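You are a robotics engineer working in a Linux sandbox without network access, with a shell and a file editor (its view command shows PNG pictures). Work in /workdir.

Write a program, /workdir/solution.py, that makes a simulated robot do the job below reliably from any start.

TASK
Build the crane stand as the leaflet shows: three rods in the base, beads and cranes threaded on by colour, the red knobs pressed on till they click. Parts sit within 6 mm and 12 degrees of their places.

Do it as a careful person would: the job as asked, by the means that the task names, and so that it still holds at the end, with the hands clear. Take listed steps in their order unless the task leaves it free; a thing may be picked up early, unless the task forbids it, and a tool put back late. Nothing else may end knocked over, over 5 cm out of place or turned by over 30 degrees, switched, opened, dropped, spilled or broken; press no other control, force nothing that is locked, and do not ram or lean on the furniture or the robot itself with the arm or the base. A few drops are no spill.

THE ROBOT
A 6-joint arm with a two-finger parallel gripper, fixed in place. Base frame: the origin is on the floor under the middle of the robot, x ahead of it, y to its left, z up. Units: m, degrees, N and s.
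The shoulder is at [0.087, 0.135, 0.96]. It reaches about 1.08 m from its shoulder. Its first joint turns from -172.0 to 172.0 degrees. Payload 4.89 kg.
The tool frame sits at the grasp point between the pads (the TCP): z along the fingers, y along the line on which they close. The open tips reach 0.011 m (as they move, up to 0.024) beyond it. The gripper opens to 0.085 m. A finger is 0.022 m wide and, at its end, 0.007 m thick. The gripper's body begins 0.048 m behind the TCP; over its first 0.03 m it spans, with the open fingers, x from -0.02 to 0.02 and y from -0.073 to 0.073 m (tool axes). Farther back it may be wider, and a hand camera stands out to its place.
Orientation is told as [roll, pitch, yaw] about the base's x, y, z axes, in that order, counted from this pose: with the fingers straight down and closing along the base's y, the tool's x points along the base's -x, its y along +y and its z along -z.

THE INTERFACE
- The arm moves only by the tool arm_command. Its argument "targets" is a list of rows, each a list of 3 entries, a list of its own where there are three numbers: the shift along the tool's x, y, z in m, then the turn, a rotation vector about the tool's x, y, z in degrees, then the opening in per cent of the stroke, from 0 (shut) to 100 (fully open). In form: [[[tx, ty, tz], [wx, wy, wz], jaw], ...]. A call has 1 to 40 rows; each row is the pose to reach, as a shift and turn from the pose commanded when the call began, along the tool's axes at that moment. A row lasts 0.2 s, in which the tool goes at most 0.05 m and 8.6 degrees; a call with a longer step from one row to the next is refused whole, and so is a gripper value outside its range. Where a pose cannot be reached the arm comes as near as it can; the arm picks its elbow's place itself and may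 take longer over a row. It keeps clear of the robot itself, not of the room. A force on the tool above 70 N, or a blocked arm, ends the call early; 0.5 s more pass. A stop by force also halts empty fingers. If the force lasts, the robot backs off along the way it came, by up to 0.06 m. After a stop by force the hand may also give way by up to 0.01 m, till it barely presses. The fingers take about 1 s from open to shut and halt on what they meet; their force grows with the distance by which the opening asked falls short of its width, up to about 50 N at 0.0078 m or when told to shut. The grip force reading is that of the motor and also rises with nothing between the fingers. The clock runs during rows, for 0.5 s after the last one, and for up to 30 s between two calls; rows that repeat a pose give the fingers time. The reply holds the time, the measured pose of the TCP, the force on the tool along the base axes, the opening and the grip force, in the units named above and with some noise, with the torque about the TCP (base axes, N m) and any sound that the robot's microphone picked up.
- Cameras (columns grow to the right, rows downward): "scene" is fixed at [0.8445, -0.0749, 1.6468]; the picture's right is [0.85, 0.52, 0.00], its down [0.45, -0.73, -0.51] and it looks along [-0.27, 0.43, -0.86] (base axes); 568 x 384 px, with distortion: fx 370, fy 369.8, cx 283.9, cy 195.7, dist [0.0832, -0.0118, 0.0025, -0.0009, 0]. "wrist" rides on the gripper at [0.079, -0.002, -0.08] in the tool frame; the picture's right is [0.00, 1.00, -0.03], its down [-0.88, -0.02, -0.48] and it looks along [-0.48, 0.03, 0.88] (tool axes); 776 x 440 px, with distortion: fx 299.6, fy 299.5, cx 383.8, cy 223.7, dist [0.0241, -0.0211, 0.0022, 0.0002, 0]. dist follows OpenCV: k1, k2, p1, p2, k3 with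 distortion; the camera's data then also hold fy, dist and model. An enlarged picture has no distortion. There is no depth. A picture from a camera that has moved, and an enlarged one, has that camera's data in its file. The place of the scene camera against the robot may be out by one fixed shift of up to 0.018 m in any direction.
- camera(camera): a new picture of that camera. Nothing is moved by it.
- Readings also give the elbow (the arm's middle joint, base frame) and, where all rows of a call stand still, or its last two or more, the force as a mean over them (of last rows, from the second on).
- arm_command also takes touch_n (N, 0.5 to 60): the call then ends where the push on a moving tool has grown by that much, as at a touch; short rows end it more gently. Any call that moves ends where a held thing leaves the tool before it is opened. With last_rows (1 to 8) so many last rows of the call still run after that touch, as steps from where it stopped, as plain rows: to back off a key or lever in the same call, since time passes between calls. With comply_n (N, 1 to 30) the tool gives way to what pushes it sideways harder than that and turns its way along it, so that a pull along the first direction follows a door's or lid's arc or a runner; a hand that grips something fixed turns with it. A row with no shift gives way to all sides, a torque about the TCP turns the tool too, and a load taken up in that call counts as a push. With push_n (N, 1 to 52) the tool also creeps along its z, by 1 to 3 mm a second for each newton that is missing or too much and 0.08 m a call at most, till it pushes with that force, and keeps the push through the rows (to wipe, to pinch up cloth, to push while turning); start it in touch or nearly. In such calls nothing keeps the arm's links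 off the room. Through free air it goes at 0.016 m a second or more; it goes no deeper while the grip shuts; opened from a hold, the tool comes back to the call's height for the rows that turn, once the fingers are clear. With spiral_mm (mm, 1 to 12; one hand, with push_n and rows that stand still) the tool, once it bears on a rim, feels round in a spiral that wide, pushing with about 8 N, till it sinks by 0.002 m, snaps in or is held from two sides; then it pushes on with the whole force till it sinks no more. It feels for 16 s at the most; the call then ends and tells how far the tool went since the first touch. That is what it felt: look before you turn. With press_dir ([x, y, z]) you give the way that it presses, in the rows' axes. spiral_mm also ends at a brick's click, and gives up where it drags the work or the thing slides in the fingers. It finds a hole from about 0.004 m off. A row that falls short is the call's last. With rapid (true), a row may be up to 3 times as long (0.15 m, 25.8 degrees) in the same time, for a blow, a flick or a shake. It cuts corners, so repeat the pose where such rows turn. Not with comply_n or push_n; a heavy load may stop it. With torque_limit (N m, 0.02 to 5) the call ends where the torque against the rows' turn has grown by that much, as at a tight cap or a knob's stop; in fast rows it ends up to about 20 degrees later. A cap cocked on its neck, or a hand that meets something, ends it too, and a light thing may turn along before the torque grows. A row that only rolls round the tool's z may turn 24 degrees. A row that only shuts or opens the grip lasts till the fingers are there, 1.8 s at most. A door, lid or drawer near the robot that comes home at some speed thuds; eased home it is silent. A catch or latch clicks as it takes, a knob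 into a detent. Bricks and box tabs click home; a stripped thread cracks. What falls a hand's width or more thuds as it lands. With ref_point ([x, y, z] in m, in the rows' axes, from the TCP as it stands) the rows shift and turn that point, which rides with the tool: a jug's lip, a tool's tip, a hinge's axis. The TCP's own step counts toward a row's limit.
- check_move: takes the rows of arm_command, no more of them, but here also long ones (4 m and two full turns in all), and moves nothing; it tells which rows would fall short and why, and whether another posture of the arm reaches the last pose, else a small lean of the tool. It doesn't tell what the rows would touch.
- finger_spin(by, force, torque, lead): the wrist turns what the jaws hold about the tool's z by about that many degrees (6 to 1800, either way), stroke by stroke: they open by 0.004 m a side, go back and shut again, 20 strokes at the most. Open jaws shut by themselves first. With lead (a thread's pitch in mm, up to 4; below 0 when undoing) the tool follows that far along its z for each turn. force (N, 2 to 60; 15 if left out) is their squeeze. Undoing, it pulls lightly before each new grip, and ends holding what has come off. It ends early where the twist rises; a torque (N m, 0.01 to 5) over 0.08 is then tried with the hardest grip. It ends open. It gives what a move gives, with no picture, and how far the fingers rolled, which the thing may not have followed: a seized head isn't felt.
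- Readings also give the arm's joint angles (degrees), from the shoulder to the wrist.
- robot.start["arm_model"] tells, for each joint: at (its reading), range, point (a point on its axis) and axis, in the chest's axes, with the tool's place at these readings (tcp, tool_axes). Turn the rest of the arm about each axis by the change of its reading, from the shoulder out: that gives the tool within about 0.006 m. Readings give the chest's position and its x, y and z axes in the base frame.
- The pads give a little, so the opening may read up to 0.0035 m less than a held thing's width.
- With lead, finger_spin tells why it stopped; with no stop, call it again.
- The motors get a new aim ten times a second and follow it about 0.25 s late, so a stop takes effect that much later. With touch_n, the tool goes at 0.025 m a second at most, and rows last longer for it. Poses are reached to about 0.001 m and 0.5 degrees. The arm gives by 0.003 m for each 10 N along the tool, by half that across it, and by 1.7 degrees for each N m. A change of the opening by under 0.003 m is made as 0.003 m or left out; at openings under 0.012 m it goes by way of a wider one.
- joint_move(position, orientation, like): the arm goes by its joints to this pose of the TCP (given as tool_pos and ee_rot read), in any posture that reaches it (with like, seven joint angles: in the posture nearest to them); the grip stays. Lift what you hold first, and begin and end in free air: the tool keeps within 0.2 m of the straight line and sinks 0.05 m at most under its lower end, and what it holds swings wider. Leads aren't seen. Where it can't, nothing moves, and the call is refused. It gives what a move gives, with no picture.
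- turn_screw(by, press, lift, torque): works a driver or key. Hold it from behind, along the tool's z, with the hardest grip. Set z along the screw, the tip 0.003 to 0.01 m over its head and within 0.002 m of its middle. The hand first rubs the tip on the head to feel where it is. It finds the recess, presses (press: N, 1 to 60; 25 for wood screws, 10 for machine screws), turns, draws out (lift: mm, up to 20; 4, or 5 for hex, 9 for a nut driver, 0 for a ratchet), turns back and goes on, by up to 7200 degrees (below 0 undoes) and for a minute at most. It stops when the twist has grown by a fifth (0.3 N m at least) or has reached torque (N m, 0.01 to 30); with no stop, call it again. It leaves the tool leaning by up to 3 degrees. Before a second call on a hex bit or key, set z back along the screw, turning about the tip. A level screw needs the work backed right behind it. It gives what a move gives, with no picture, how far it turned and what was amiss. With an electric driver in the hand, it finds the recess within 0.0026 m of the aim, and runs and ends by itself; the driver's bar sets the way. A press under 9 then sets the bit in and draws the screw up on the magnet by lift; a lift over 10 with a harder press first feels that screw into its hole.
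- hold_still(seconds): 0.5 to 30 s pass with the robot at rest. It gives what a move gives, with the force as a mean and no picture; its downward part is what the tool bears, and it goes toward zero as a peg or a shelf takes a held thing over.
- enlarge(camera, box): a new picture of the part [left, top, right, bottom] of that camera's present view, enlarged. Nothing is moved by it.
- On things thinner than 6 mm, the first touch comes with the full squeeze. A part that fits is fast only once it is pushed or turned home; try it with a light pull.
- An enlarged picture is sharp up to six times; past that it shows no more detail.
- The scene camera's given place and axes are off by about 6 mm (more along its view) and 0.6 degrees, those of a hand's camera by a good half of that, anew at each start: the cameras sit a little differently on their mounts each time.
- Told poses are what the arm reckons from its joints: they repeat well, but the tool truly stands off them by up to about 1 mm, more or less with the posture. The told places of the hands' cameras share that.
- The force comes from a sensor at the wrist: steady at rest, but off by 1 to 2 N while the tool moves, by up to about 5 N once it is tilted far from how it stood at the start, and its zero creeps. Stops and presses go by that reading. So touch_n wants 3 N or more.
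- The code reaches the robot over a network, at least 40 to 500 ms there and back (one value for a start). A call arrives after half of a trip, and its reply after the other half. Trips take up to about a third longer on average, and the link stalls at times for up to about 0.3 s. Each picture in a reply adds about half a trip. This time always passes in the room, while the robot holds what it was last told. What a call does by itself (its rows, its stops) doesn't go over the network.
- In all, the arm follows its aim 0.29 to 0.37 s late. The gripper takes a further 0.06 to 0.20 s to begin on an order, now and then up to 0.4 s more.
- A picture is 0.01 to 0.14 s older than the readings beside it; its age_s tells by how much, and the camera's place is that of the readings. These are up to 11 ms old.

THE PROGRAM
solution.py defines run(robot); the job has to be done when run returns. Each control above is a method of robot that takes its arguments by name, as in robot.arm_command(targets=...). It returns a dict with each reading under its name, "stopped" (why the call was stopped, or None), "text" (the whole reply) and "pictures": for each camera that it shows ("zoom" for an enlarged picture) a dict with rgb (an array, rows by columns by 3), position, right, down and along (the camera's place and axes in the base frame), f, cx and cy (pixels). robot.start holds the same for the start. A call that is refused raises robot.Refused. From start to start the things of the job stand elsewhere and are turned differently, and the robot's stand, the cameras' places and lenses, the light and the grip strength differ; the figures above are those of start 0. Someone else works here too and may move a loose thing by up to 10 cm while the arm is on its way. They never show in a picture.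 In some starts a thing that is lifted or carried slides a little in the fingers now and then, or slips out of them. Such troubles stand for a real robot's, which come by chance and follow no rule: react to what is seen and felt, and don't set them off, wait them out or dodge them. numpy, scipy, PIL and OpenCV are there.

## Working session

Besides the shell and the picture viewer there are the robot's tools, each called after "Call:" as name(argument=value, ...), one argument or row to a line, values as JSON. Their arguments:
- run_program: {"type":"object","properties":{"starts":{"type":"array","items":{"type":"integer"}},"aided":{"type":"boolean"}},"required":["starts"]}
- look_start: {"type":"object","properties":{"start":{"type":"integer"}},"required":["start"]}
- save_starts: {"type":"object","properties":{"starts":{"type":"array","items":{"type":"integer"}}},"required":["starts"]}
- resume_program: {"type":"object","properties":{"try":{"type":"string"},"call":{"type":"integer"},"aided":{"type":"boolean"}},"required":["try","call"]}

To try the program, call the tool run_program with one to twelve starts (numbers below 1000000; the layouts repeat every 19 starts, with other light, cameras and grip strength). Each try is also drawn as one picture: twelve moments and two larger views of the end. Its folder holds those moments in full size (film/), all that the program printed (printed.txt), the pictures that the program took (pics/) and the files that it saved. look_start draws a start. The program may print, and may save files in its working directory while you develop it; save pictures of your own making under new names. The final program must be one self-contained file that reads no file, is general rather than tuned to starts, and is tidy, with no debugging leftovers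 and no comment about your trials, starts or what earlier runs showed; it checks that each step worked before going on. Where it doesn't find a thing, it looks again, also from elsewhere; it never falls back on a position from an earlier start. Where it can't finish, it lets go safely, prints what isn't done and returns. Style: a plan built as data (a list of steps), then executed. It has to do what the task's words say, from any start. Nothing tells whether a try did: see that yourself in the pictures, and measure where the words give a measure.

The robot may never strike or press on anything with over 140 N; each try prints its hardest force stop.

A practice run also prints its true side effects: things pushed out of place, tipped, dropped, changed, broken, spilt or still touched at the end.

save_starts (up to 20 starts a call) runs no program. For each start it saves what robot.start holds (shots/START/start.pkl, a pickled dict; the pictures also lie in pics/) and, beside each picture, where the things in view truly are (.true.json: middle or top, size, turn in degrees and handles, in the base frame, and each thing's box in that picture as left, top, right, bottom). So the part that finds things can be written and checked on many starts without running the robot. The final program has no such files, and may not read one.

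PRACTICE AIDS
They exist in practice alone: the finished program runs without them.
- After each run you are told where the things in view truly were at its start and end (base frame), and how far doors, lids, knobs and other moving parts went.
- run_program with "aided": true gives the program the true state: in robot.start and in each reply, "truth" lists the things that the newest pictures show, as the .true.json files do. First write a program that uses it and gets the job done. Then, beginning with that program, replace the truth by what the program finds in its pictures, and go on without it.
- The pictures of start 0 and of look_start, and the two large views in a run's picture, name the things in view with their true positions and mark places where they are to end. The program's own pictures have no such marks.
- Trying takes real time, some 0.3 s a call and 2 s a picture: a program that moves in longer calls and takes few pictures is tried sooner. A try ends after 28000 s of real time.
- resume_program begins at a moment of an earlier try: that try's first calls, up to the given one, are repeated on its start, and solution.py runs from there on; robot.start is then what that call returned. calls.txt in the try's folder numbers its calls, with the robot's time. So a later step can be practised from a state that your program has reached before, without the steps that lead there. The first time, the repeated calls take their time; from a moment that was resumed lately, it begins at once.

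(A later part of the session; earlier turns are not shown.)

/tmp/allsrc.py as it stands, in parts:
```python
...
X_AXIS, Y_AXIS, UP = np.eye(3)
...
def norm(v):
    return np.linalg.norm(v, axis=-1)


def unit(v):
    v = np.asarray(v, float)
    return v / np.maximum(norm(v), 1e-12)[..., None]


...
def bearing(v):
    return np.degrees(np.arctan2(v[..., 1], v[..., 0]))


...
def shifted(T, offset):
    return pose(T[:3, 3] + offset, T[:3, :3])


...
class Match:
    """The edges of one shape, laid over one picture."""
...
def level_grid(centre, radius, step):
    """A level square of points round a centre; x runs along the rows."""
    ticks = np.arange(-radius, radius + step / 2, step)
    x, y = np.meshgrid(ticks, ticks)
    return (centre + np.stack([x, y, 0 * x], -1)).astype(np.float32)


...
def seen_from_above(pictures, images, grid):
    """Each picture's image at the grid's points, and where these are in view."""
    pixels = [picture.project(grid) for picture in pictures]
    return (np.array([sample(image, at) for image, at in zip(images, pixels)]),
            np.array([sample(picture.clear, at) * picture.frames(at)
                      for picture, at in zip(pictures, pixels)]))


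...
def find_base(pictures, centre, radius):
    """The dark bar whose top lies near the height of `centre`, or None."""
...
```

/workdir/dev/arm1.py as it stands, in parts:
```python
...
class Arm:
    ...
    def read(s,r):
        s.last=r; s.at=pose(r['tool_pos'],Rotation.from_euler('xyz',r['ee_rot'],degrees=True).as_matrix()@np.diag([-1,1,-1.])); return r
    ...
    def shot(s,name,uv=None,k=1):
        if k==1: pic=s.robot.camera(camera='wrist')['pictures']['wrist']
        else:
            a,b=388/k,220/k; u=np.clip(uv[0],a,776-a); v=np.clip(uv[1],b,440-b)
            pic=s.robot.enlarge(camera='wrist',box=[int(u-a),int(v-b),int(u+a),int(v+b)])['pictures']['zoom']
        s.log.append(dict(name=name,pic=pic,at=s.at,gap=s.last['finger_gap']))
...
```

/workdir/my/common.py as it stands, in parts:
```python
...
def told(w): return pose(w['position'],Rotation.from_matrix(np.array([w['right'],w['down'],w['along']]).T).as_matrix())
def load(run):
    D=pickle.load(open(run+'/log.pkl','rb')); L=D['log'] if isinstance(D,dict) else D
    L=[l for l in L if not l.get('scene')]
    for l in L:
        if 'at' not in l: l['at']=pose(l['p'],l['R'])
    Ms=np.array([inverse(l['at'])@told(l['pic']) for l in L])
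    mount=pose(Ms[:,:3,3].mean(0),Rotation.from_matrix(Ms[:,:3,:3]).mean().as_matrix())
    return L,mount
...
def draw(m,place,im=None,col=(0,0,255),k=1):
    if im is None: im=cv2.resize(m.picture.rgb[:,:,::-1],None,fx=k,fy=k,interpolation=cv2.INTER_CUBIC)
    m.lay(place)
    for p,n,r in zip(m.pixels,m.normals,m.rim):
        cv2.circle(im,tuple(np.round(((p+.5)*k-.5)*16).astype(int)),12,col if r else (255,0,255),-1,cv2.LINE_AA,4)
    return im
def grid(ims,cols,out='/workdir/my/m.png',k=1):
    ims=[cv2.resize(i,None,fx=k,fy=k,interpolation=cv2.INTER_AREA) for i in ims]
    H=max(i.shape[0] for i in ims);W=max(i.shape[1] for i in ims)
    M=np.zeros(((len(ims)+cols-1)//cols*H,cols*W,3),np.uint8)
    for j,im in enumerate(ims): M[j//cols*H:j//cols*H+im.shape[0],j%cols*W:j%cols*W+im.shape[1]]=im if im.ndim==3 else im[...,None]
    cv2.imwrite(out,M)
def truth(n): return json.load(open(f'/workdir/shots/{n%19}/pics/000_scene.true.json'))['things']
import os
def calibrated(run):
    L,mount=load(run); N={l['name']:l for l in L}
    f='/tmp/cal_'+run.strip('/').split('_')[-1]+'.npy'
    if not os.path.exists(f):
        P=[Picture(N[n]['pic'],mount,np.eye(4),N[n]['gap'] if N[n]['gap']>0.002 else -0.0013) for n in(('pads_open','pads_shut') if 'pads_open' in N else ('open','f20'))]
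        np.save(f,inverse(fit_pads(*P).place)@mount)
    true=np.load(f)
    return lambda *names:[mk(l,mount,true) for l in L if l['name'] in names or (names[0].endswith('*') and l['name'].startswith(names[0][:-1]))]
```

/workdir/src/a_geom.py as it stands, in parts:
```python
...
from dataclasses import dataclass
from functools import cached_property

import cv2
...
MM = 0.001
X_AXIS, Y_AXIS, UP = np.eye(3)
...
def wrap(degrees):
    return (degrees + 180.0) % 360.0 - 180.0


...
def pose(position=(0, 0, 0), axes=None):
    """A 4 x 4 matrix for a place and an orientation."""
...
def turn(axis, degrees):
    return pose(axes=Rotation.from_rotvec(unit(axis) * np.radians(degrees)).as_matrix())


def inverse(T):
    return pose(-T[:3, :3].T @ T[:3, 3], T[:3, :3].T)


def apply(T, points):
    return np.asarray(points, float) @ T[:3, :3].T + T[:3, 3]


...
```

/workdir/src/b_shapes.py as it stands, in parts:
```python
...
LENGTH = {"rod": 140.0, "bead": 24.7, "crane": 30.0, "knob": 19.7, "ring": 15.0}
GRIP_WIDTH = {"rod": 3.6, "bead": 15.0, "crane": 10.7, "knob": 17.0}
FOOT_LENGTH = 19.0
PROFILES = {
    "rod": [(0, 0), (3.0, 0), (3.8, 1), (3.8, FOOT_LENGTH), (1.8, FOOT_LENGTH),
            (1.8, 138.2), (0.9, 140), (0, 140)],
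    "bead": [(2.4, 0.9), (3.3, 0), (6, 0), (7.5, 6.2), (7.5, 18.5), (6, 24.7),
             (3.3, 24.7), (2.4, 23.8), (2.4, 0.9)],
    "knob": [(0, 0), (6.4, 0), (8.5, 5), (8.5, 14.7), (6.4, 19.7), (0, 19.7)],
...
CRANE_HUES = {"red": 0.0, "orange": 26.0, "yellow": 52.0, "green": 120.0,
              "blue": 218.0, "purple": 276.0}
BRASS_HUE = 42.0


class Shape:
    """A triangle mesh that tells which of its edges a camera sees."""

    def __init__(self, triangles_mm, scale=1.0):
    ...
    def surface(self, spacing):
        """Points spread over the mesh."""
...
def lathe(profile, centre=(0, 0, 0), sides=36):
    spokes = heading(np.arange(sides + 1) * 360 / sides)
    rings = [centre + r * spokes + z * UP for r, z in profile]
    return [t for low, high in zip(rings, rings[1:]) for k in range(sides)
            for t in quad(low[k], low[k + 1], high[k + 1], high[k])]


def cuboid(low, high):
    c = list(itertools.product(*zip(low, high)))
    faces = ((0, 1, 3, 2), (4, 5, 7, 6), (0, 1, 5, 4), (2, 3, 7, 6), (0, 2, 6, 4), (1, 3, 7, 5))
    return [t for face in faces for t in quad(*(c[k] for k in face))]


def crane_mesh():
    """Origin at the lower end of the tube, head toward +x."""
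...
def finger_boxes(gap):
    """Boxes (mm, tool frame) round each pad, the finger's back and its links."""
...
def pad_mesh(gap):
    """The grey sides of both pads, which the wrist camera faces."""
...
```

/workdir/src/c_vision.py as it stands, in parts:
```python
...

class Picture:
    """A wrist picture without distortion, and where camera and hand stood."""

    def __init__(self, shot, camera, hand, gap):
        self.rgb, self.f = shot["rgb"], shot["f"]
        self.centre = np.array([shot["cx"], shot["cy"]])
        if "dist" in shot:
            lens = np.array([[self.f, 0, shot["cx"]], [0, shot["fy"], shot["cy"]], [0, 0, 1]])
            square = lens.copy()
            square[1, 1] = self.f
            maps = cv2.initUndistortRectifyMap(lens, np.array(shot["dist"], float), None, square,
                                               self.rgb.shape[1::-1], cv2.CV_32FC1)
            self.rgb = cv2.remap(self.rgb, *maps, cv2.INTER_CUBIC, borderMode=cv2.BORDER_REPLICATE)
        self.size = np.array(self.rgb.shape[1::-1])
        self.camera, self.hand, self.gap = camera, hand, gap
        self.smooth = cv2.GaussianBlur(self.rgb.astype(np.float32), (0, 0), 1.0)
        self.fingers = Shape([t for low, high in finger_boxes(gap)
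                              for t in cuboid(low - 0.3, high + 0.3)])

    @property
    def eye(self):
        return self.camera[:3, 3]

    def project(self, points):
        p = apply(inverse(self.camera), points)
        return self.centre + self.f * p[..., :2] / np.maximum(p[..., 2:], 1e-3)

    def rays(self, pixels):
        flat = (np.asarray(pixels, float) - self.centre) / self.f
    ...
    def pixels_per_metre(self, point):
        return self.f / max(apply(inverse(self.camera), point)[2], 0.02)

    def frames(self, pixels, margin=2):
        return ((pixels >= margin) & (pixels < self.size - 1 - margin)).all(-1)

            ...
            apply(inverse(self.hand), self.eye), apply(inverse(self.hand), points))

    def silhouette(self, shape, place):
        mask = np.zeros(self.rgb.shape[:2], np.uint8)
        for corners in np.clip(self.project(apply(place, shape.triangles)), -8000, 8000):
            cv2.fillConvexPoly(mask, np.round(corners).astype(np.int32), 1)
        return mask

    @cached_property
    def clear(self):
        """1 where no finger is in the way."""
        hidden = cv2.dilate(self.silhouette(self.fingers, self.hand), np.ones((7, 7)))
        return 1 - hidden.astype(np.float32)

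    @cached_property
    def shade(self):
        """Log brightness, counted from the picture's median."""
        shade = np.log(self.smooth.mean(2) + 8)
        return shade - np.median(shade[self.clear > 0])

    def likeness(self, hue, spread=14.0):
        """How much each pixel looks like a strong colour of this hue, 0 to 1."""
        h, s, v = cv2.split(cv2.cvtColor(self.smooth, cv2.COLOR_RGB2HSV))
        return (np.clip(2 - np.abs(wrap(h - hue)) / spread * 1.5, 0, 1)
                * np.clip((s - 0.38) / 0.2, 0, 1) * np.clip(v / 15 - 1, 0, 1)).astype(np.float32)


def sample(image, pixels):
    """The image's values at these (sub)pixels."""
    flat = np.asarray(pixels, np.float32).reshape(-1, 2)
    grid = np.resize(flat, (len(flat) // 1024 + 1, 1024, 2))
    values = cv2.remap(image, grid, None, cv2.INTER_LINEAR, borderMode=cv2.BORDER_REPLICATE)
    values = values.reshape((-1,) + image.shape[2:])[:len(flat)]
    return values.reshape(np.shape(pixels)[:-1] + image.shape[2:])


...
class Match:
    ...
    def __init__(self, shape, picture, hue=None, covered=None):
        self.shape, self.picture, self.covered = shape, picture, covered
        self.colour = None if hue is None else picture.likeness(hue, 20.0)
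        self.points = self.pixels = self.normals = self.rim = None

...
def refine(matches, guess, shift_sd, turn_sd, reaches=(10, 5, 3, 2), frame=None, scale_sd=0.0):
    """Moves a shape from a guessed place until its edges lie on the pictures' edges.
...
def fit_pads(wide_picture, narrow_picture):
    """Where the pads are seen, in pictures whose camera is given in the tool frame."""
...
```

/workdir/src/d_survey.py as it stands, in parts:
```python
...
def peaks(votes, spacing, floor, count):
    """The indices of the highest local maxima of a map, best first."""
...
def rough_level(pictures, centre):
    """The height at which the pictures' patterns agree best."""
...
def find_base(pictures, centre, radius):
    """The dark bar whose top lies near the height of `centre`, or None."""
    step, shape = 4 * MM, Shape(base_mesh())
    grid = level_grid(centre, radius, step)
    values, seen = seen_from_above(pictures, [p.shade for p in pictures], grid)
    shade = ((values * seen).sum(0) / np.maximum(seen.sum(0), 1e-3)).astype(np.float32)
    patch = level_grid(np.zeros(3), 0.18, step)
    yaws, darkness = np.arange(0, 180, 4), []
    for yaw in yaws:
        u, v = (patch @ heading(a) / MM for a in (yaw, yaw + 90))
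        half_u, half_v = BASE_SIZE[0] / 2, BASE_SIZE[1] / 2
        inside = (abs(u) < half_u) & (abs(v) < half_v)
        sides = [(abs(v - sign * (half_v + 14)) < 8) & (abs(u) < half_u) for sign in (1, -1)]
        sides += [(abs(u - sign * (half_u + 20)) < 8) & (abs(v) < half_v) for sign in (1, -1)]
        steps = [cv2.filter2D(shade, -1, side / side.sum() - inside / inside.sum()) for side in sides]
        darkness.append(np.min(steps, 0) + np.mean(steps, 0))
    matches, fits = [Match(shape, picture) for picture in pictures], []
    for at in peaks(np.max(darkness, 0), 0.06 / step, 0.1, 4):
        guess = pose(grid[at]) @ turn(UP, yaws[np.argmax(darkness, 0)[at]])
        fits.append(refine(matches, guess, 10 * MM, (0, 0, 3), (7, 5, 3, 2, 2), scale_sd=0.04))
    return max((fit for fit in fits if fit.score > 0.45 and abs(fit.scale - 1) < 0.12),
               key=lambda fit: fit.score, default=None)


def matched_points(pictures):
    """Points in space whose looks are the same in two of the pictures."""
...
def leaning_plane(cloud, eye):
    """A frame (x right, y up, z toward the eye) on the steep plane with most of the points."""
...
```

View /workdir/my/m.png

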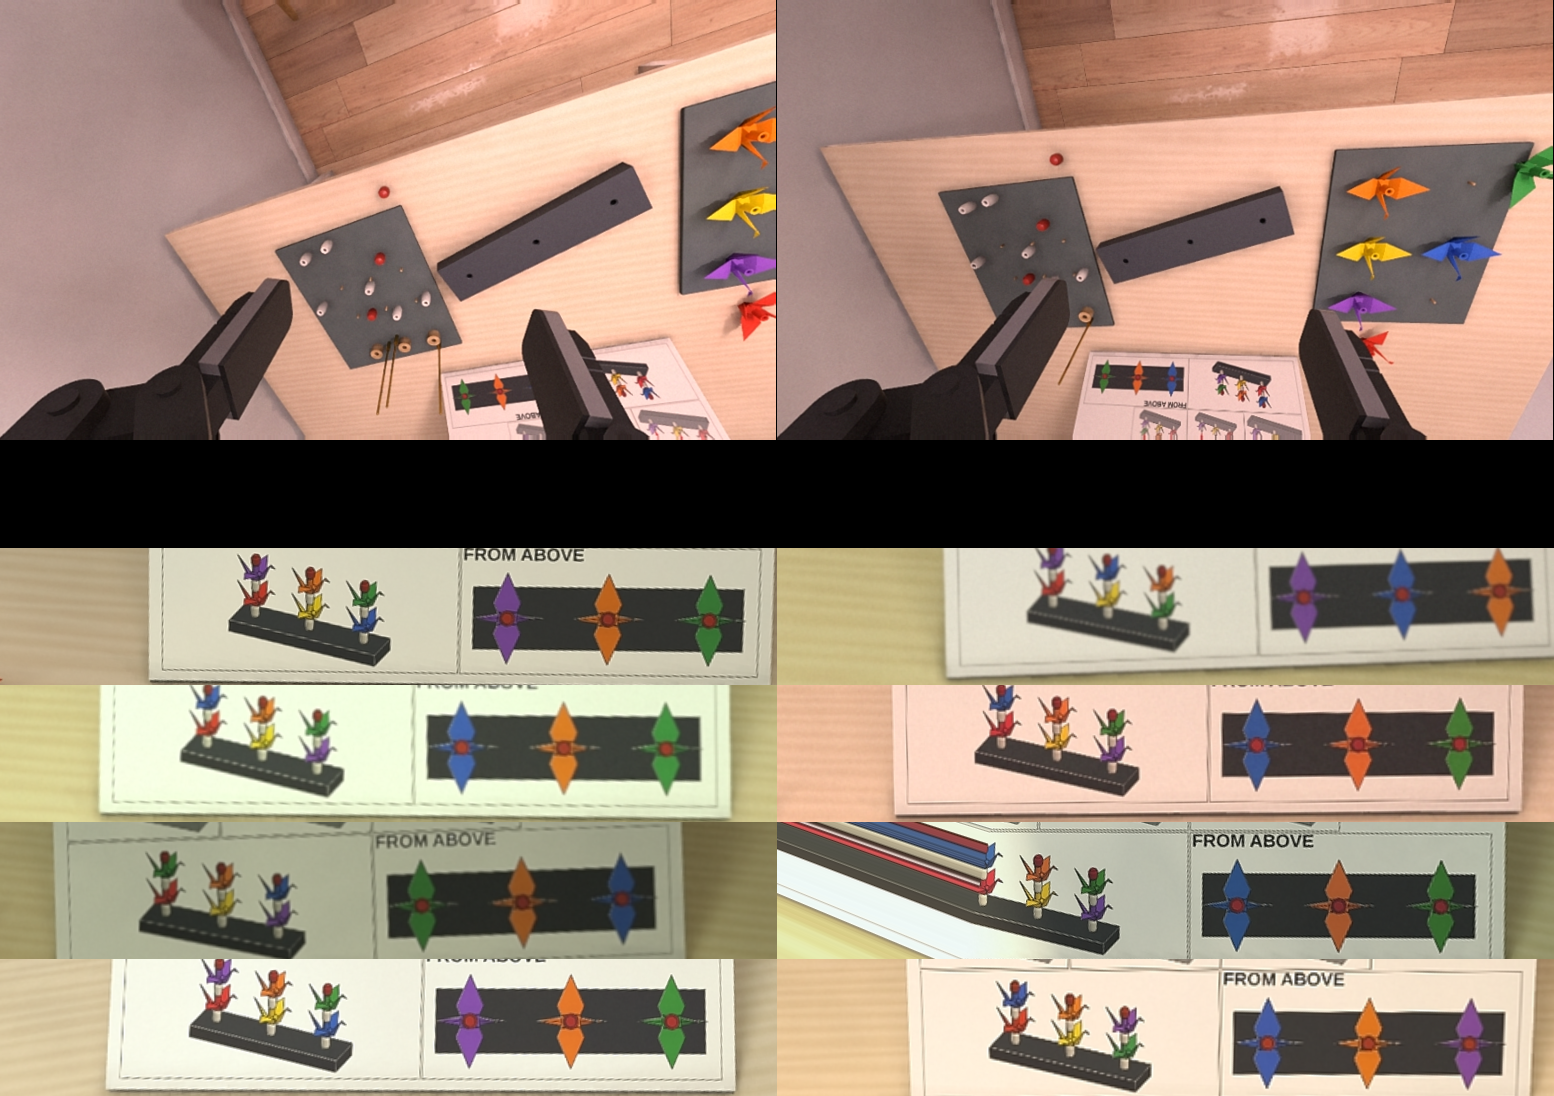

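```bash
cd /workdir/my && cat > t3.py <<'E'
from common import *
import common
get=calibrated('/workdir/runs/011_start6'); P=get('over')
tb=[t for t in truth(6) if 'base' in t['name']][0];print(tb)
c=P[2].eye+0.25*unit((P[2].eye-[0.06,0,0])*[1,1,0])
r0=common.refine
def rf(m,g,*a,**k):
    f=r0(m,g,*a,**k); print(g[:3,3]*1000,bearing(g[:3,0]),f.place[:3,3]*1000,bearing(f.place[:3,0]),f.score,f.scale); return f
common.refine=rf
find_base(P,np.r_[c[:2],tb['foot_top_z'][1]],0.45)
E
python t3.py
```

```text
{'name': 'slate crane base', 'centre': [0.616, 0.486, 0.761], 'size': [0.314, 0.073, 0.028], 'yaw': -23.0, 'tilt': 0, 'foot_top_z': [0.747, 0.775], 'box': [239, 150, 338, 238]}
[941.65 624.63 775.  ] 140.0 [952.28 610.86 777.88] 140.38430341714133 0.6291909 1.0585443033620885
[873.65 688.63 775.  ] 136.0 [859.35 675.61 787.29] 137.9470859536125 0.53575987 0.9943225465327199
[609.65 480.63 775.  ] 168.0 [613.68 482.45 775.3 ] 161.0522254862736 0.45690826 1.0447084644826494
[1069.65  604.63  775.  ] 0.0 [1071.75  606.28  775.42] -1.2019341605046718 0.27933982 0.9836411988414896
```

```bash
cd /workdir/my && cat > t3.py <<'E'
from common import *
get=calibrated('/workdir/runs/011_start6'); P=get('over')
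c=P[2].eye+0.25*unit((P[2].eye-[0.06,0,0])*[1,1,0])
g=level_grid(np.r_[c[:2],0.775],0.45,0.002)
values, seen = seen_from_above(P, [p.shade for p in P], g)
shade = ((values * seen).sum(0) / np.maximum(seen.sum(0), 1e-3))
a=P[1].rgb[:,:,::-1].copy(); a[P[1].clear==0,1]=150
grid([a,np.clip(128+shade*80,0,255).astype(np.uint8)],2)
E
python t3.py
```

```text
(no output)
```

View /workdir/my/m.png

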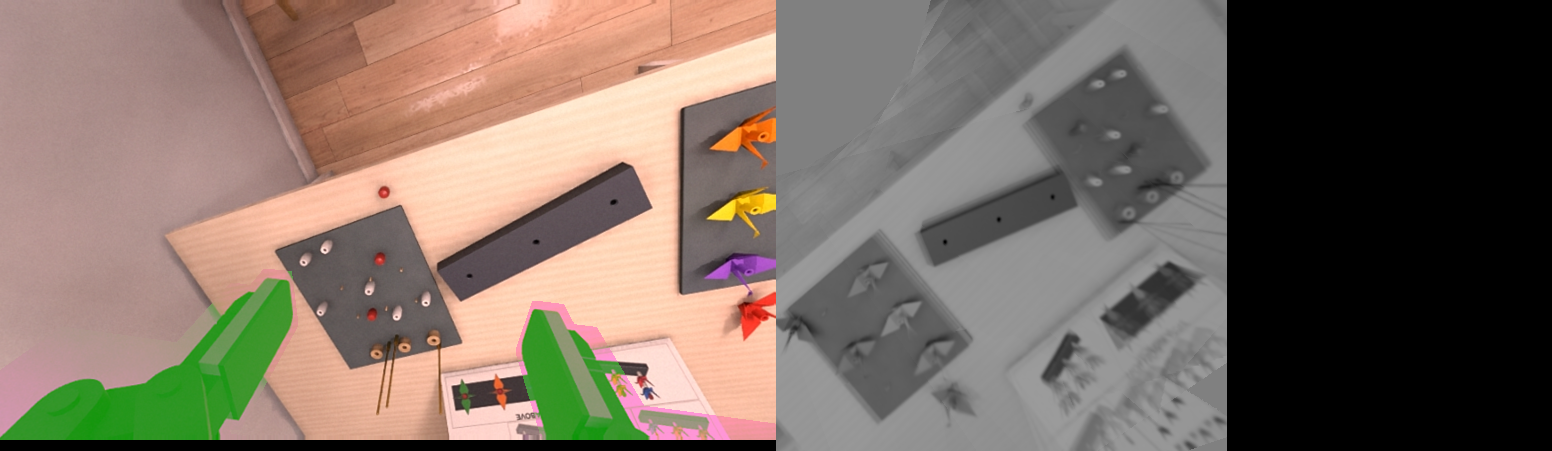

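```bash
cd /workdir && python - <<'E'
s=open('/workdir/src/d_survey.py').read()
s=s.replace("darkness.append(np.min(steps, 0) + np.mean(steps, 0))","darkness.append(np.min(steps[:2], 0) + np.mean(steps, 0))")
s=s.replace('''        guess = pose(grid[at]) @ turn(UP, yaws[np.argmax(darkness, 0)[at]])
        fits.append(refine(matches, guess, 10 * MM, (0, 0, 3), (7, 5, 3, 2, 2), scale_sd=0.04))
    return max((fit for fit in fits if fit.score > 0.45 and''','''        for rise in (-10 * MM, 0, 10 * MM):
            guess = pose(grid[at] + rise * UP) @ turn(UP, yaws[np.argmax(darkness, 0)[at]])
            fits.append(refine(matches, guess, 10 * MM, (0, 0, 3), (7, 5, 3, 2, 2), scale_sd=0.04))
    return max((fit for fit in fits if fit.score > 0.65 and''')
s+='''def find_leaflet(pictures, table):
    """The leaflet's frame, with its origin in the middle of the view from above, or None."""
    cloud = matched_points(pictures)
    plane = leaning_plane(cloud[cloud[:, 2] > table + 0.04], pictures[-1].eye)
    return None if plane is None else read_leaflet(pictures[-1], plane, 0.36)[0]


def read_leaflet(picture, plane, radius):
    """The leaflet's frame and the drawn cranes' colours (lower row, upper row; None if unsure).

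    The finished stand is drawn once from the side and once from above; both are read.
    """
    grid = apply(plane, level_grid(np.zeros(3), radius, MM))
    pixels, names = picture.project(grid), list(CRANE_HUES)
    inks = np.array([cv2.blur(sample(picture.likeness(hue, printed=True), pixels), (9, 7))
                     * picture.frames(pixels) for hue in CRANE_HUES.values()])
    any_ink, best = np.sqrt(np.abs(inks).max(0)), (-1, None, None)
    for size, lean in itertools.product((0.96, 0.98, 1, 1.02, 1.04), range(-3, 4)):
        spots = np.round(size * DRAWN_CRANES @ turn(UP, lean)[:2, :2].T).astype(int)
        votes = sum(np.roll(any_ink, (-y, -x), (0, 1)) for x, y in spots)
        if votes.max() > best[0]:
            best = votes.max(), lean, spots + np.unravel_index(np.argmax(votes), votes.shape)[::-1]
    _, lean, spots = best
    x, y = spots.T % len(grid)
    evidence = inks[:, y, x].T
    lower, upper, above = evidence.reshape(3, 3, -1)
    chosen = linear_sum_assignment(np.vstack([lower, (upper + above) / 2]), maximize=True)[1]
    sure = evidence[np.arange(9), np.r_[chosen, chosen[3:]]].min() > 0.15
    frame = pose(grid[y[7], x[7]], plane[:3, :3]) @ turn(UP, lean)
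    return frame, [names[k] for k in chosen] if sure else None


'''
open('/workdir/src/d_survey.py','w').write(s)
s=open('/workdir/src/b_shapes.py').read()
s=s.replace("BRASS_HUE = 42.0\n",'''BRASS_HUE = 42.0
# On the leaflet: the sheet's corners, and the lower, the upper and the top-view cranes.
SHEET = ((-310, -46), (113, 258))
DRAWN_CRANES = np.array([(-235, 15), (-199, 5), (-162, -4), (-235, 32), (-199, 23), (-162, 13),
                         (-68, 14), (0, 14), (68, 14)])
''')
open('/workdir/src/b_shapes.py','w').write(s)
s=open('/workdir/src/d_survey.py').read()
s=s.replace("frame = pose(grid[y[7], x[7]], plane[:3, :3]) @ turn(UP, lean)","frame = pose(grid[y[7], x[7]], plane[:3, :3]) @ turn(UP, lean) @ pose(-DRAWN_CRANES[7, 1] * MM * Y_AXIS)")
open('/workdir/src/d_survey.py','w').write(s)

s=open('/workdir/src/c_vision.py').read()
a=s.index('    def __init__(self, shot, camera, hand, gap):'); b=s.index('    @property\n    def eye')
s=s[:a]+'''    def __init__(self, shot, camera, hand, gap, cast=(1, 1, 1)):
        self.rgb, self.f = shot["rgb"], shot["f"]
        self.centre = np.array([shot["cx"], shot["cy"]])
        if "dist" in shot:
            lens = np.array([[self.f, 0, shot["cx"]], [0, shot["fy"], shot["cy"]], [0, 0, 1]])
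            square = lens.copy()
            square[1, 1] = self.f
            maps = cv2.initUndistortRectifyMap(lens, np.array(shot["dist"], float), None, square,
                                               self.rgb.shape[1::-1], cv2.CV_32FC1)
            self.rgb = cv2.remap(self.rgb, *maps, cv2.INTER_CUBIC, borderMode=cv2.BORDER_REPLICATE)
        self.size = np.array(self.rgb.shape[1::-1])
        self.camera, self.hand, self.gap, self.cast = camera, hand, gap, np.float32(cast)
        self.smooth = cv2.GaussianBlur(self.rgb.astype(np.float32), (0, 0), 1.0) / self.cast
        self.fingers = finger_shape(round(gap, 4))

    def coarse(self, point, pixels_per_mm):
        """This picture with no more than the given detail at a point."""
        factor = int(round(self.pixels_per_metre(point) * MM / pixels_per_mm))
        if factor < 2:
            return self
        width, height = self.size // factor
        rgb = cv2.resize(self.rgb[:height * factor, :width * factor], (width, height),
                         interpolation=cv2.INTER_AREA)
        cx, cy = (self.centre + 0.5) / factor - 0.5
        return Picture({"rgb": rgb, "f": self.f / factor, "cx": cx, "cy": cy},
                       self.camera, self.hand, self.gap, self.cast)

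'''+s[b:]
a=s.index('    def likeness('); b=s.index('def sample(')
s=s[:a]+'''    @cached_property
    def hsv(self):
        return cv2.split(cv2.cvtColor(self.smooth, cv2.COLOR_RGB2HSV))

    def likeness(self, hue, spread=14.0, printed=False):
        """How much each pixel looks like a strong colour of this hue, 0 to 1.

        Warm hues lie close together and near to that of wood, so they are judged more strictly.
        """
        h, s, v = self.hsv
        warm = hue < 90
        palest = 0.25 if printed else 0.5 if warm else 0.35
        off = np.abs(wrap(h - hue)) / (spread if warm else 2 * spread)
        return (np.clip(2 - 1.5 * off, 0, 1) * np.clip((s - palest) / 0.2, 0, 1)
                * np.clip(v / 15 - 1, 0, 1)).astype(np.float32)


'''+s[b:]
s=s.replace('''class Picture:''','''@lru_cache(maxsize=64)
def finger_shape(gap):
    return Shape([t for low, high in finger_boxes(gap) for t in cuboid(low - 0.3, high + 0.3)])


class Picture:''')
s+='''def colour_cast(picture, pads):
    """The colour in which the grey pads appear, as a factor for each channel."""
    middles = np.reshape(pad_mesh(picture.gap), (-1, 3, 3)).mean(1) * MM
    grey = sample(cv2.blur(picture.smooth, (7, 7)), picture.project(apply(pads, middles))).mean(0)
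    return grey / grey.mean()


'''
open('/workdir/src/c_vision.py','w').write(s)
s=open('/workdir/src/a_geom.py').read()
s=s.replace("import cached_property\n","import cached_property, lru_cache\n")
open('/workdir/src/a_geom.py','w').write(s)
s=open('/workdir/my/common.py').read()
s=s[:s.index('def calibrated')]+'''def calibrated(run):
    L,mount=load(run); N={l['name']:l for l in L}
    f='/tmp/cal_'+run.strip('/').split('_')[-1]+'.pkl'
    if not os.path.exists(f):
        P=[Picture(N[n]['pic'],mount,np.eye(4),N[n]['gap'] if N[n]['gap']>0.002 else -0.0013) for n in(('pads_open','pads_shut') if 'pads_open' in N else ('open','f20'))]
        pl=fit_pads(*P).place
        pickle.dump((inverse(pl)@mount,colour_cast(P[0],pl)),open(f,'wb'))
    true,cast=pickle.load(open(f,'rb'))
    def mk(l):
        hand=told(l['pic'])@inverse(mount); return Picture(l['pic'],hand@true,hand,l['gap'],cast)
    return lambda *names:[mk(l) for l in L if l['name'] in names or (names[0].endswith('*') and l['name'].startswith(names[0][:-1]))]
'''
open('/workdir/my/common.py','w').write(s)
E
cd my && cat > t_base.py <<'E'
from common import *
ims=[];leafs=[];out={}
for run in sorted(glob.glob('/workdir/runs/011_*')):
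    n=int(run.split('start')[1]); get=calibrated(run); P=get('over')
    tb=[t for t in truth(n) if 'base' in t['name']][0]
    c=P[2].eye+0.25*unit((P[2].eye-[0.06,0,0])*[1,1,0])
    t=time.time(); h=rough_level(P,c); t1=time.time()-t
    f=find_base(P,np.r_[c[:2],h+0.011],0.45); t2=time.time()-t
    print(n,round(f.score,2),round(f.scale,4),round(tb['size'][0]/.3,3),(f.place[:3,3]-[*tb['centre'][:2],tb['foot_top_z'][1]])*1000,round(wrap(2*(bearing(f.place[:3,0])-tb['yaw']))/2,1),round(t2,1),P[0].cast)
    table=f.place[2,3]-0.0266*f.scale
    F=find_leaflet(get('over','leaf'),table)
    p=get('leafz')[0]; F2,col=read_leaflet(p,F,0.28); print('   ',col,read_leaflet(get('leaf')[0],F,0.28)[1]==col,round(time.time()-t,1))
    g=apply(F2,level_grid(np.array([-0.08,0,0]),0.19,0.0005)[::-1][280:-300])
    im=sample(p.rgb,p.project(g))[:,:,::-1].copy()
    for x,y in DRAWN_CRANES: cv2.rectangle(im,(int((x+270-4.5)*2),int(100-y*2-7)),(int((x+270+4.5)*2),int(100-y*2+7)),(255,255,0),1)
    leafs.append(im); out[n]=(f,table,F2)
grid(leafs,2,k=1); pickle.dump({k:(v[0].place,v[0].scale,v[1],v[2]) for k,v in out.items()},open('/tmp/surv.pkl','wb'))
E
python t_base.py
```

```text
0 0.99 1.0473 1.053 [-1.45 -2.23 -0.24] 0.0 1.3 [1.07 1.02 0.91]
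    ['red', 'yellow', 'blue', 'purple', 'orange', 'green'] True 2.1
12 0.85 1.0435 1.05 [-2.58 -0.45  1.94] 0.3 1.3 [1.06 1.05 0.89]
    ['red', 'yellow', 'purple', 'blue', 'orange', 'green'] False 2.3
16 0.91 0.9757 0.983 [-4.05 -1.96  1.28] 0.3 1.3 [1.06 1.05 0.89]
    ['red', 'yellow', 'purple', 'green', 'orange', 'blue'] False 2.2
2 0.92 0.9816 0.983 [ 0.49 -0.52 -5.19] -0.6 1.3 [1.07 1.01 0.92]
    ['red', 'yellow', 'blue', 'purple', 'orange', 'green'] True 2.2
4 0.86 1.0288 1.027 [-0.56 -0.83 -2.94] 0.7 1.2 [1.07 1.01 0.92]
    None True 2.2
6 0.96 1.0464 1.047 [ 2.54  3.67 -5.85] 0.2 1.3 [1.16 0.96 0.88]
    ['red', 'yellow', 'purple', 'blue', 'orange', 'green'] False 2.2
7 0.92 1.011 1.017 [-1.25 -0.92  1.65] 0.2 1.2 [1.03 1.03 0.94]
    ['red', 'yellow', 'purple', 'blue', 'orange', 'green'] True 2.0
9 0.93 1.0258 1.027 [-2.23 -0.08 -0.69] 0.3 1.2 [1.12 0.99 0.89]
    ['red', 'yellow', 'green', 'blue', 'orange', 'purple'] True 2.1
```

View /workdir/my/m.png

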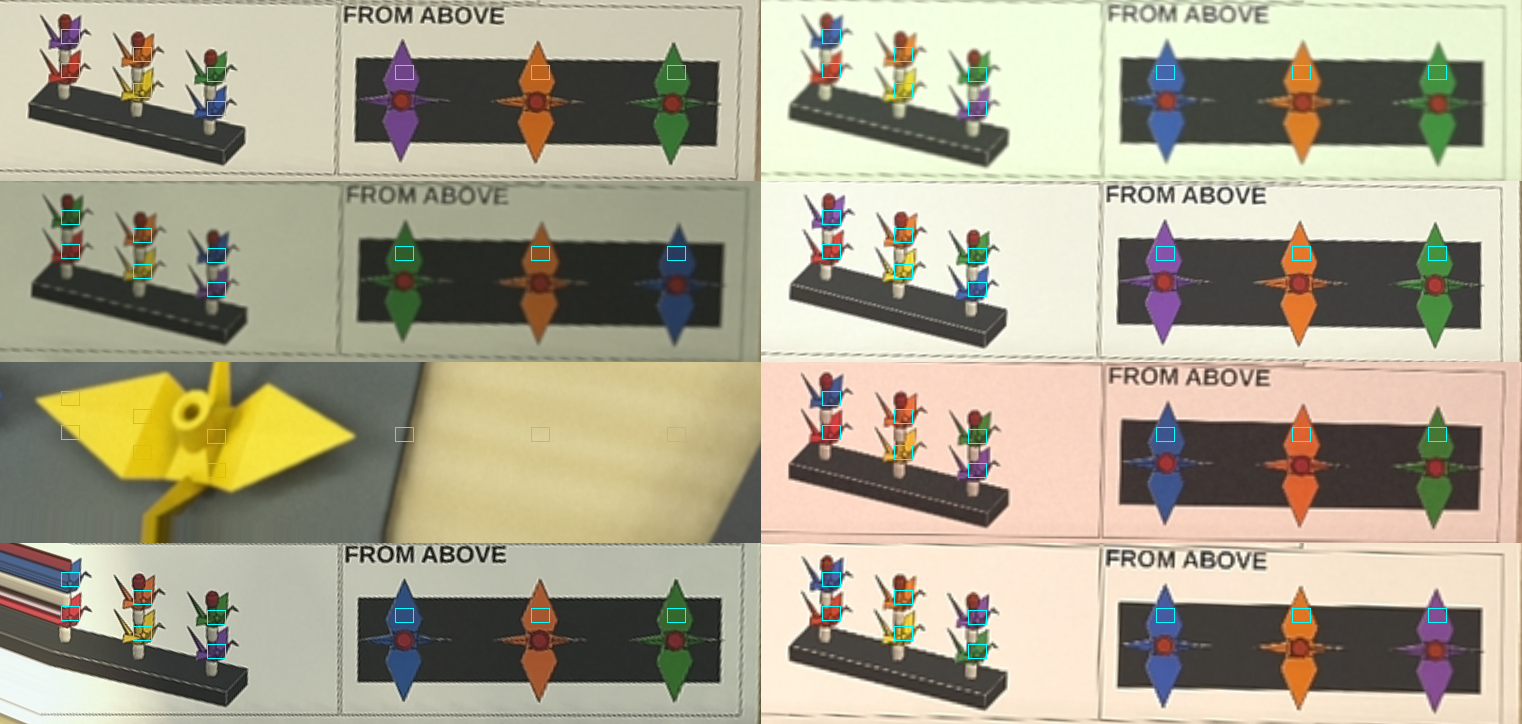

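```bash
cd /workdir && python - <<'E'
s=open('/workdir/src/d_survey.py').read()
s=s.replace("read_leaflet(pictures[-1], plane, 0.36)[0]","read_leaflet(pictures[-1], plane, table)[0]")
s=s.replace("def read_leaflet(picture, plane, radius):","def read_leaflet(picture, plane, table):")
s=s.replace("level_grid(np.zeros(3), radius, MM))\n    pixels, names","level_grid(np.zeros(3), 0.34, MM))\n    pixels, names")
s=s.replace('''    inks = np.array([cv2.blur(sample(picture.likeness(hue, printed=True), pixels), (9, 7))
                     * picture.frames(pixels) for hue in CRANE_HUES.values()])
    any_ink, best = np.sqrt(np.abs(inks).max(0)), (-1, None, None)
''','''    inks = [sample(picture.likeness(hue, printed=True), pixels) for hue in CRANE_HUES.values()]
    inks = np.array([np.maximum(cv2.blur(ink, (9, 7)) - cv2.blur(ink, (61, 61)), 0) for ink in inks])
    inks *= picture.frames(pixels) & (grid[..., 2] > table)
    any_ink, best = np.sqrt(inks.max(0)), (-1, None, None)
''')
open('/workdir/src/d_survey.py','w').write(s)
E
cat > src/e_parts.py <<'E'
# ---------------------------------------------------------------- finding parts

class Sort:
    """One sort of part: its shape, its colour and the ways in which it can rest."""

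    def __init__(self, kind, scale, colour=None):
        self.kind, self.name = kind, f"{colour} {kind}" if colour else kind
        self.hue = {"rod": BRASS_HUE, "knob": CRANE_HUES["red"]}.get(kind, CRANE_HUES.get(colour))
        self.shape = Shape(crane_mesh() if kind == "crane" else lathe(PROFILES[kind]), scale)
        self.length, self.width = LENGTH[kind] * MM * scale, GRIP_WIDTH[kind] * MM * scale
        self.skin = self.shape.surface(3 * MM)
        leans, step = {"crane": ([turn(X_AXIS, a) for a in (0, 31, -31)], 10),
                       "rod": ([turn(Y_AXIS, 91)], 1), "ring": ([], 360)
                       }.get(kind, ([turn(Y_AXIS, 90)], 30))
        self.rests = [np.array([turn(UP, yaw) for yaw in range(0, 360, step)]) @ self.rested(lean)
                      for lean in leans]

    def rested(self, lean):
        corners = apply(lean, self.shape.vertices)
        return shifted(lean, -np.r_[apply(lean, self.skin).mean(0)[:2], corners[:, 2].min()])

    def looks(self, picture, near):
        """How much each pixel looks like such a part, 0 to 1."""
        def standing_out(image, size):
            pixels = int(size * picture.pixels_per_metre(near)) | 1
            return cv2.morphologyEx(image, cv2.MORPH_TOPHAT, np.ones((pixels, pixels)))

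        red, green, blue = cv2.split(np.log(picture.smooth + 8))
        warmth = (red + green) / 2 - blue
        if self.kind == "rod":
            return np.clip(standing_out(warmth, 11 * MM) * 3 - 0.2, 0, 1)
        if self.kind == "ring":
            return (np.clip(standing_out(green, 45 * MM) * 3 - 0.3, 0, 1)
                    * np.clip(standing_out(warmth, 45 * MM) * 5 - 0.5, 0, 1))
        if self.kind == "bead":
            paler = standing_out(blue, 36 * MM) + standing_out(-warmth, 36 * MM)
            return np.clip(paler * 3 - 0.3, 0, 1) * np.clip((0.36 - picture.hsv[1]) * 8, 0, 1)
        return picture.likeness(self.hue)


@dataclass(eq=False)
class Part:
    sort: Sort
    place: np.ndarray

    @property
    def middle(self):
        return apply(self.place, self.sort.length / 2 * UP)

    @property
    def upright(self):
        return self.place[2, 2] > 0.98


def consensus(pictures, images, points):
    """How far the pictures that show each point agree that their image is lit there."""
    values, seen = seen_from_above(pictures, images, points)
    return ((np.sqrt(np.abs(values)) * seen).sum(0) / np.maximum(seen.sum(0), 2)) ** 2


def guesses(sort, pictures, centre, radius, fallen):
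    """Groups of likely places for parts of this sort that rest at the height of `centre`."""
    step = (4 if sort.kind == "crane" else 1.5) * MM
    looks = [sort.looks(picture, centre) for picture in pictures]
    grid = level_grid(centre, radius, step)
    if sort.kind == "rod":
        wide = [cv2.dilate(image, np.ones((3, 3))) for image in looks]
        votes = np.mean([consensus(pictures, wide, grid + share * sort.length * UP)
                         for share in np.linspace(0.15, 0.95, 7)], 0)
        yield from ([pose(grid[at])] for at in peaks(votes, 12 * MM / step, 0.25, 8))
    if sort.kind == "rod" and not fallen:
        return
    height, blur, floor, stray = {"crane": (18, 14, 0.25, 12), "rod": (3, 30, 0.02, 36)
                                  }.get(sort.kind, (12, 4, 0.25, 3))
    lit = consensus(pictures, looks, grid + height * MM * UP).astype(np.float32)
    votes = cv2.GaussianBlur(lit, (0, 0), blur * MM / step)
    skin = sort.skin[::len(sort.skin) // 60 + 1]
    for at in peaks(votes, 3 * blur * MM / step, floor, 14):
        group = [] if sort.kind in ("crane", "rod") else [pose(grid[at])]
        near = (norm(grid - grid[at]) <= stray * MM) * (lit + 0.01)
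        spots = grid.reshape(-1, 3)[np.argsort(-near, axis=None)[:min(90, np.count_nonzero(near))]]
        for rests in sort.rests if fallen or sort.kind == "crane" else ():
            clouds = np.einsum("nij,kj->nki", rests[:, :3, :3], skin) + rests[:, None, :3, 3]
            fill = consensus(pictures, looks, clouds[:, None] + spots[:, None]).mean(-1)
            for half in np.split(np.arange(len(rests)), 2):
                which, spot = np.unravel_index(np.argmax(fill[half]), fill[half].shape)
                group.append(shifted(rests[half[which]], spots[spot]))
        yield group


def settle(sort, matches, guess, reaches):
    """Fits a part near a guessed place; an upright one is taken to stand nearly straight."""
    lean = 6 if guess[2, 2] < 0.98 else {"crane": 2, "rod": 1}.get(sort.kind, 0.2)
    spin = 10 if sort.kind == "crane" or guess[2, 2] < 0.98 else 0
    return refine(matches, guess, 6 * MM, (lean, lean, spin), reaches,
                  pose(apply(guess, sort.length / 2 * UP)))


def find_parts(sort, pictures, centre, radius, fallen=False):
    """Fits of the parts of this sort within a radius, the clearest first."""
    pictures = [picture.coarse(centre, 1.3) for picture in pictures]
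    matches = [Match(sort.shape, picture, sort.hue) for picture in pictures]
    fits = [max((settle(sort, matches, guess, (6, 4, 3, 2)) for guess in group),
                key=lambda fit: fit.score)
            for group in guesses(sort, pictures, centre, radius, fallen)]
    return sorted(fits, key=lambda fit: -fit.score)


E
sed -i 's/"crane": 10.7, "knob": 17.0}/"crane": 10.7, "knob": 17.0, "ring": 24.0}/' src/b_shapes.py
cd my && python t_base.py | grep -v '^[0-9]' && cat > t_parts.py <<'E'
from common import *
S=pickle.load(open('/tmp/surv.pkl','rb')); ims=[]
kinds=sys.argv[1].split(',')
for run in sorted(glob.glob('/workdir/runs/011_*')):
    n=int(run.split('start')[1]); get=calibrated(run); base,scale,table,leaf=S[n]
    T=truth(n)
    Pp=np.array([t['centre'] for t in T if 'bead' in t['name'] or 'rod' in t['name']]); X=(Pp.max(0)+Pp.min(0))/2; X[2]=table+0.005
    P=get('search'); im=None
    for kind in kinds:
        t=time.time(); s=Sort(kind,scale); fs=find_parts(s,P,X,0.25)
        C=np.array([t['centre'] for t in T if kind in t['name']]+[[9,9,9]])
        print(n,kind,' '.join('%.2f/%d'%(f.score,min(99,1000*norm(C-Part(s,f.place).middle).min())) for f in fs),' t=%.1f'%(time.time()-t))
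        for f in fs:
            if f.score>0.5: im=draw(Match(s.shape,P[1]),f.place,im,dict(bead=(255,0,0),rod=(0,255,0),knob=(255,255,0),ring=(0,0,255))[kind])
    ims.append(im)
grid(ims[:6],2)
E
python t_parts.py bead,rod,knob,ring
```

```text
    ['red', 'yellow', 'blue', 'purple', 'orange', 'green'] True 2.2
    ['red', 'yellow', 'purple', 'blue', 'orange', 'green'] False 2.2
    ['red', 'yellow', 'purple', 'green', 'orange', 'blue'] False 2.3
    ['red', 'yellow', 'blue', 'purple', 'orange', 'green'] True 2.2
    ['red', 'yellow', 'green', 'purple', 'blue', 'orange'] False 2.2
    ['red', 'yellow', 'purple', 'blue', 'orange', 'green'] False 2.2
    ['red', 'yellow', 'purple', 'blue', 'orange', 'green'] True 2.1
    ['red', 'yellow', 'green', 'blue', 'orange', 'purple'] True 2.2
0 bead 0.93/2 0.36/99 0.32/99 0.30/99 0.30/99 0.30/99 0.26/99 0.25/99 0.25/99 0.20/99 0.20/99 0.18/99 0.18/99 0.14/99  t=0.4
0 rod 0.95/2 0.90/2 0.89/2 0.76/14 0.72/13 0.65/21 0.39/12 0.24/32  t=0.4
0 knob 0.97/99 0.94/99 0.92/99  t=0.1
0 ring 0.42/99 0.42/99 0.40/99 0.39/99 0.38/99 0.35/99 0.32/99 0.31/99 0.30/99 0.27/99 0.20/99 0.17/99 0.16/99 0.15/99  t=0.4
12 bead 0.35/99 0.33/99 0.30/99 0.29/99 0.28/99 0.28/99 0.26/99 0.25/99 0.24/91 0.20/80 0.19/99 0.18/99 0.17/99 0.16/99  t=0.4
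12 rod 0.89/2 0.88/3 0.82/2 0.72/14 0.71/14 0.38/51 0.33/35  t=0.4
12 knob 0.97/99 0.94/99 0.89/99 0.18/99  t=0.1
12 ring 0.39/99 0.39/99 0.38/99 0.35/99 0.34/99 0.34/99 0.34/99 0.33/99 0.32/99 0.32/99 0.30/99 0.29/99 0.23/99 0.14/99  t=0.4
16 bead 0.90/0 0.90/1 0.88/1 0.85/2 0.75/1 0.32/99 0.26/99 0.23/92 0.22/97 0.22/97 0.19/99 0.18/92 0.12/84 0.12/83  t=0.4
16 rod 0.84/1 0.83/1 0.81/0 0.64/14 0.44/12 0.43/16 0.31/26  t=0.4
16 knob 0.95/99 0.91/99 0.90/99  t=0.1
16 ring 0.42/99 0.41/99 0.40/99 0.40/99 0.39/99 0.38/99 0.37/99 0.37/99 0.35/99 0.33/99 0.24/99 0.23/99 0.23/99 0.22/99  t=0.4
2 bead 0.29/99 0.28/99 0.28/99 0.27/99 0.24/99 0.21/94 0.21/99 0.20/99 0.19/99 0.18/99 0.17/99 0.15/37 0.13/87 0.11/99  t=0.4
2 rod 0.89/3 0.86/3 0.80/9 0.78/8 0.75/5 0.65/12  t=0.3
2 knob 0.97/99 0.87/99 0.87/99  t=0.1
2 ring 0.44/99 0.40/99 0.39/99 0.39/99 0.37/99 0.36/99 0.35/99 0.34/99 0.34/99 0.31/99 0.27/99 0.24/99 0.21/99 0.18/99  t=0.4
4 bead 0.36/99 0.28/99 0.26/99 0.25/99 0.20/99 0.20/99 0.19/99 0.19/99 0.19/99 0.18/99 0.18/99 0.18/99 0.17/99 0.14/99  t=0.4
4 rod 0.86/1 0.84/1 0.83/1 0.69/15 0.19/99 0.18/98 0.17/99 0.11/99  t=0.4
4 knob 0.96/99 0.86/99 0.19/99  t=0.1
4 ring 0.44/99 0.43/99 0.40/99 0.39/99 0.34/99 0.34/99 0.33/99 0.33/99 0.33/99 0.33/99 0.27/99 0.27/99 0.24/99 0.20/99  t=0.4
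6 bead 0.91/1 0.88/0 0.87/0 0.86/1 0.81/1 0.31/99 0.30/99 0.29/99 0.28/99 0.28/99 0.27/99 0.24/99 0.24/99 0.21/99  t=0.4
6 rod 0.83/1 0.78/4 0.77/7 0.71/7 0.60/22 0.58/10 0.43/54 0.40/14  t=0.4
6 knob 0.93/99 0.92/99 0.12/99  t=0.1
6 ring 0.52/99 0.42/99 0.39/99 0.36/99 0.36/99 0.35/99 0.33/99 0.32/99 0.31/99 0.29/99 0.27/99 0.25/99 0.22/99 0.16/99  t=0.4
7 bead 0.92/1 0.91/1 0.90/1 0.31/99 0.30/99 0.30/99 0.27/91 0.26/99 0.23/98 0.21/83 0.21/86 0.20/99 0.19/99 0.19/99  t=0.4
7 rod 0.93/2 0.87/1 0.87/3 0.74/14 0.71/14 0.71/14 0.70/19 0.34/33  t=0.4
7 knob 0.95/99 0.92/99 0.90/99  t=0.1
7 ring 0.44/99 0.41/99 0.40/99 0.38/99 0.38/99 0.38/99 0.36/99 0.33/99 0.31/99 0.31/99 0.30/99 0.26/99 0.25/99 0.22/99  t=0.4
9 bead 0.36/99 0.36/99 0.33/99 0.32/99 0.31/99 0.30/99 0.29/99 0.25/99 0.25/23 0.24/99 0.20/15 0.18/37 0.17/99 0.10/76  t=0.4
9 rod 0.93/0 0.93/0 0.81/5 0.77/5 0.75/12 0.75/10 0.73/14 0.65/17  t=0.4
9 knob 0.96/99 0.88/99 0.87/99  t=0.1
9 ring 0.41/99 0.40/99 0.40/99 0.40/99 0.38/99 0.36/99 0.35/99 0.34/99 0.33/99 0.32/99 0.28/99 0.27/99 0.25/99 0.17/99  t=0.3
```

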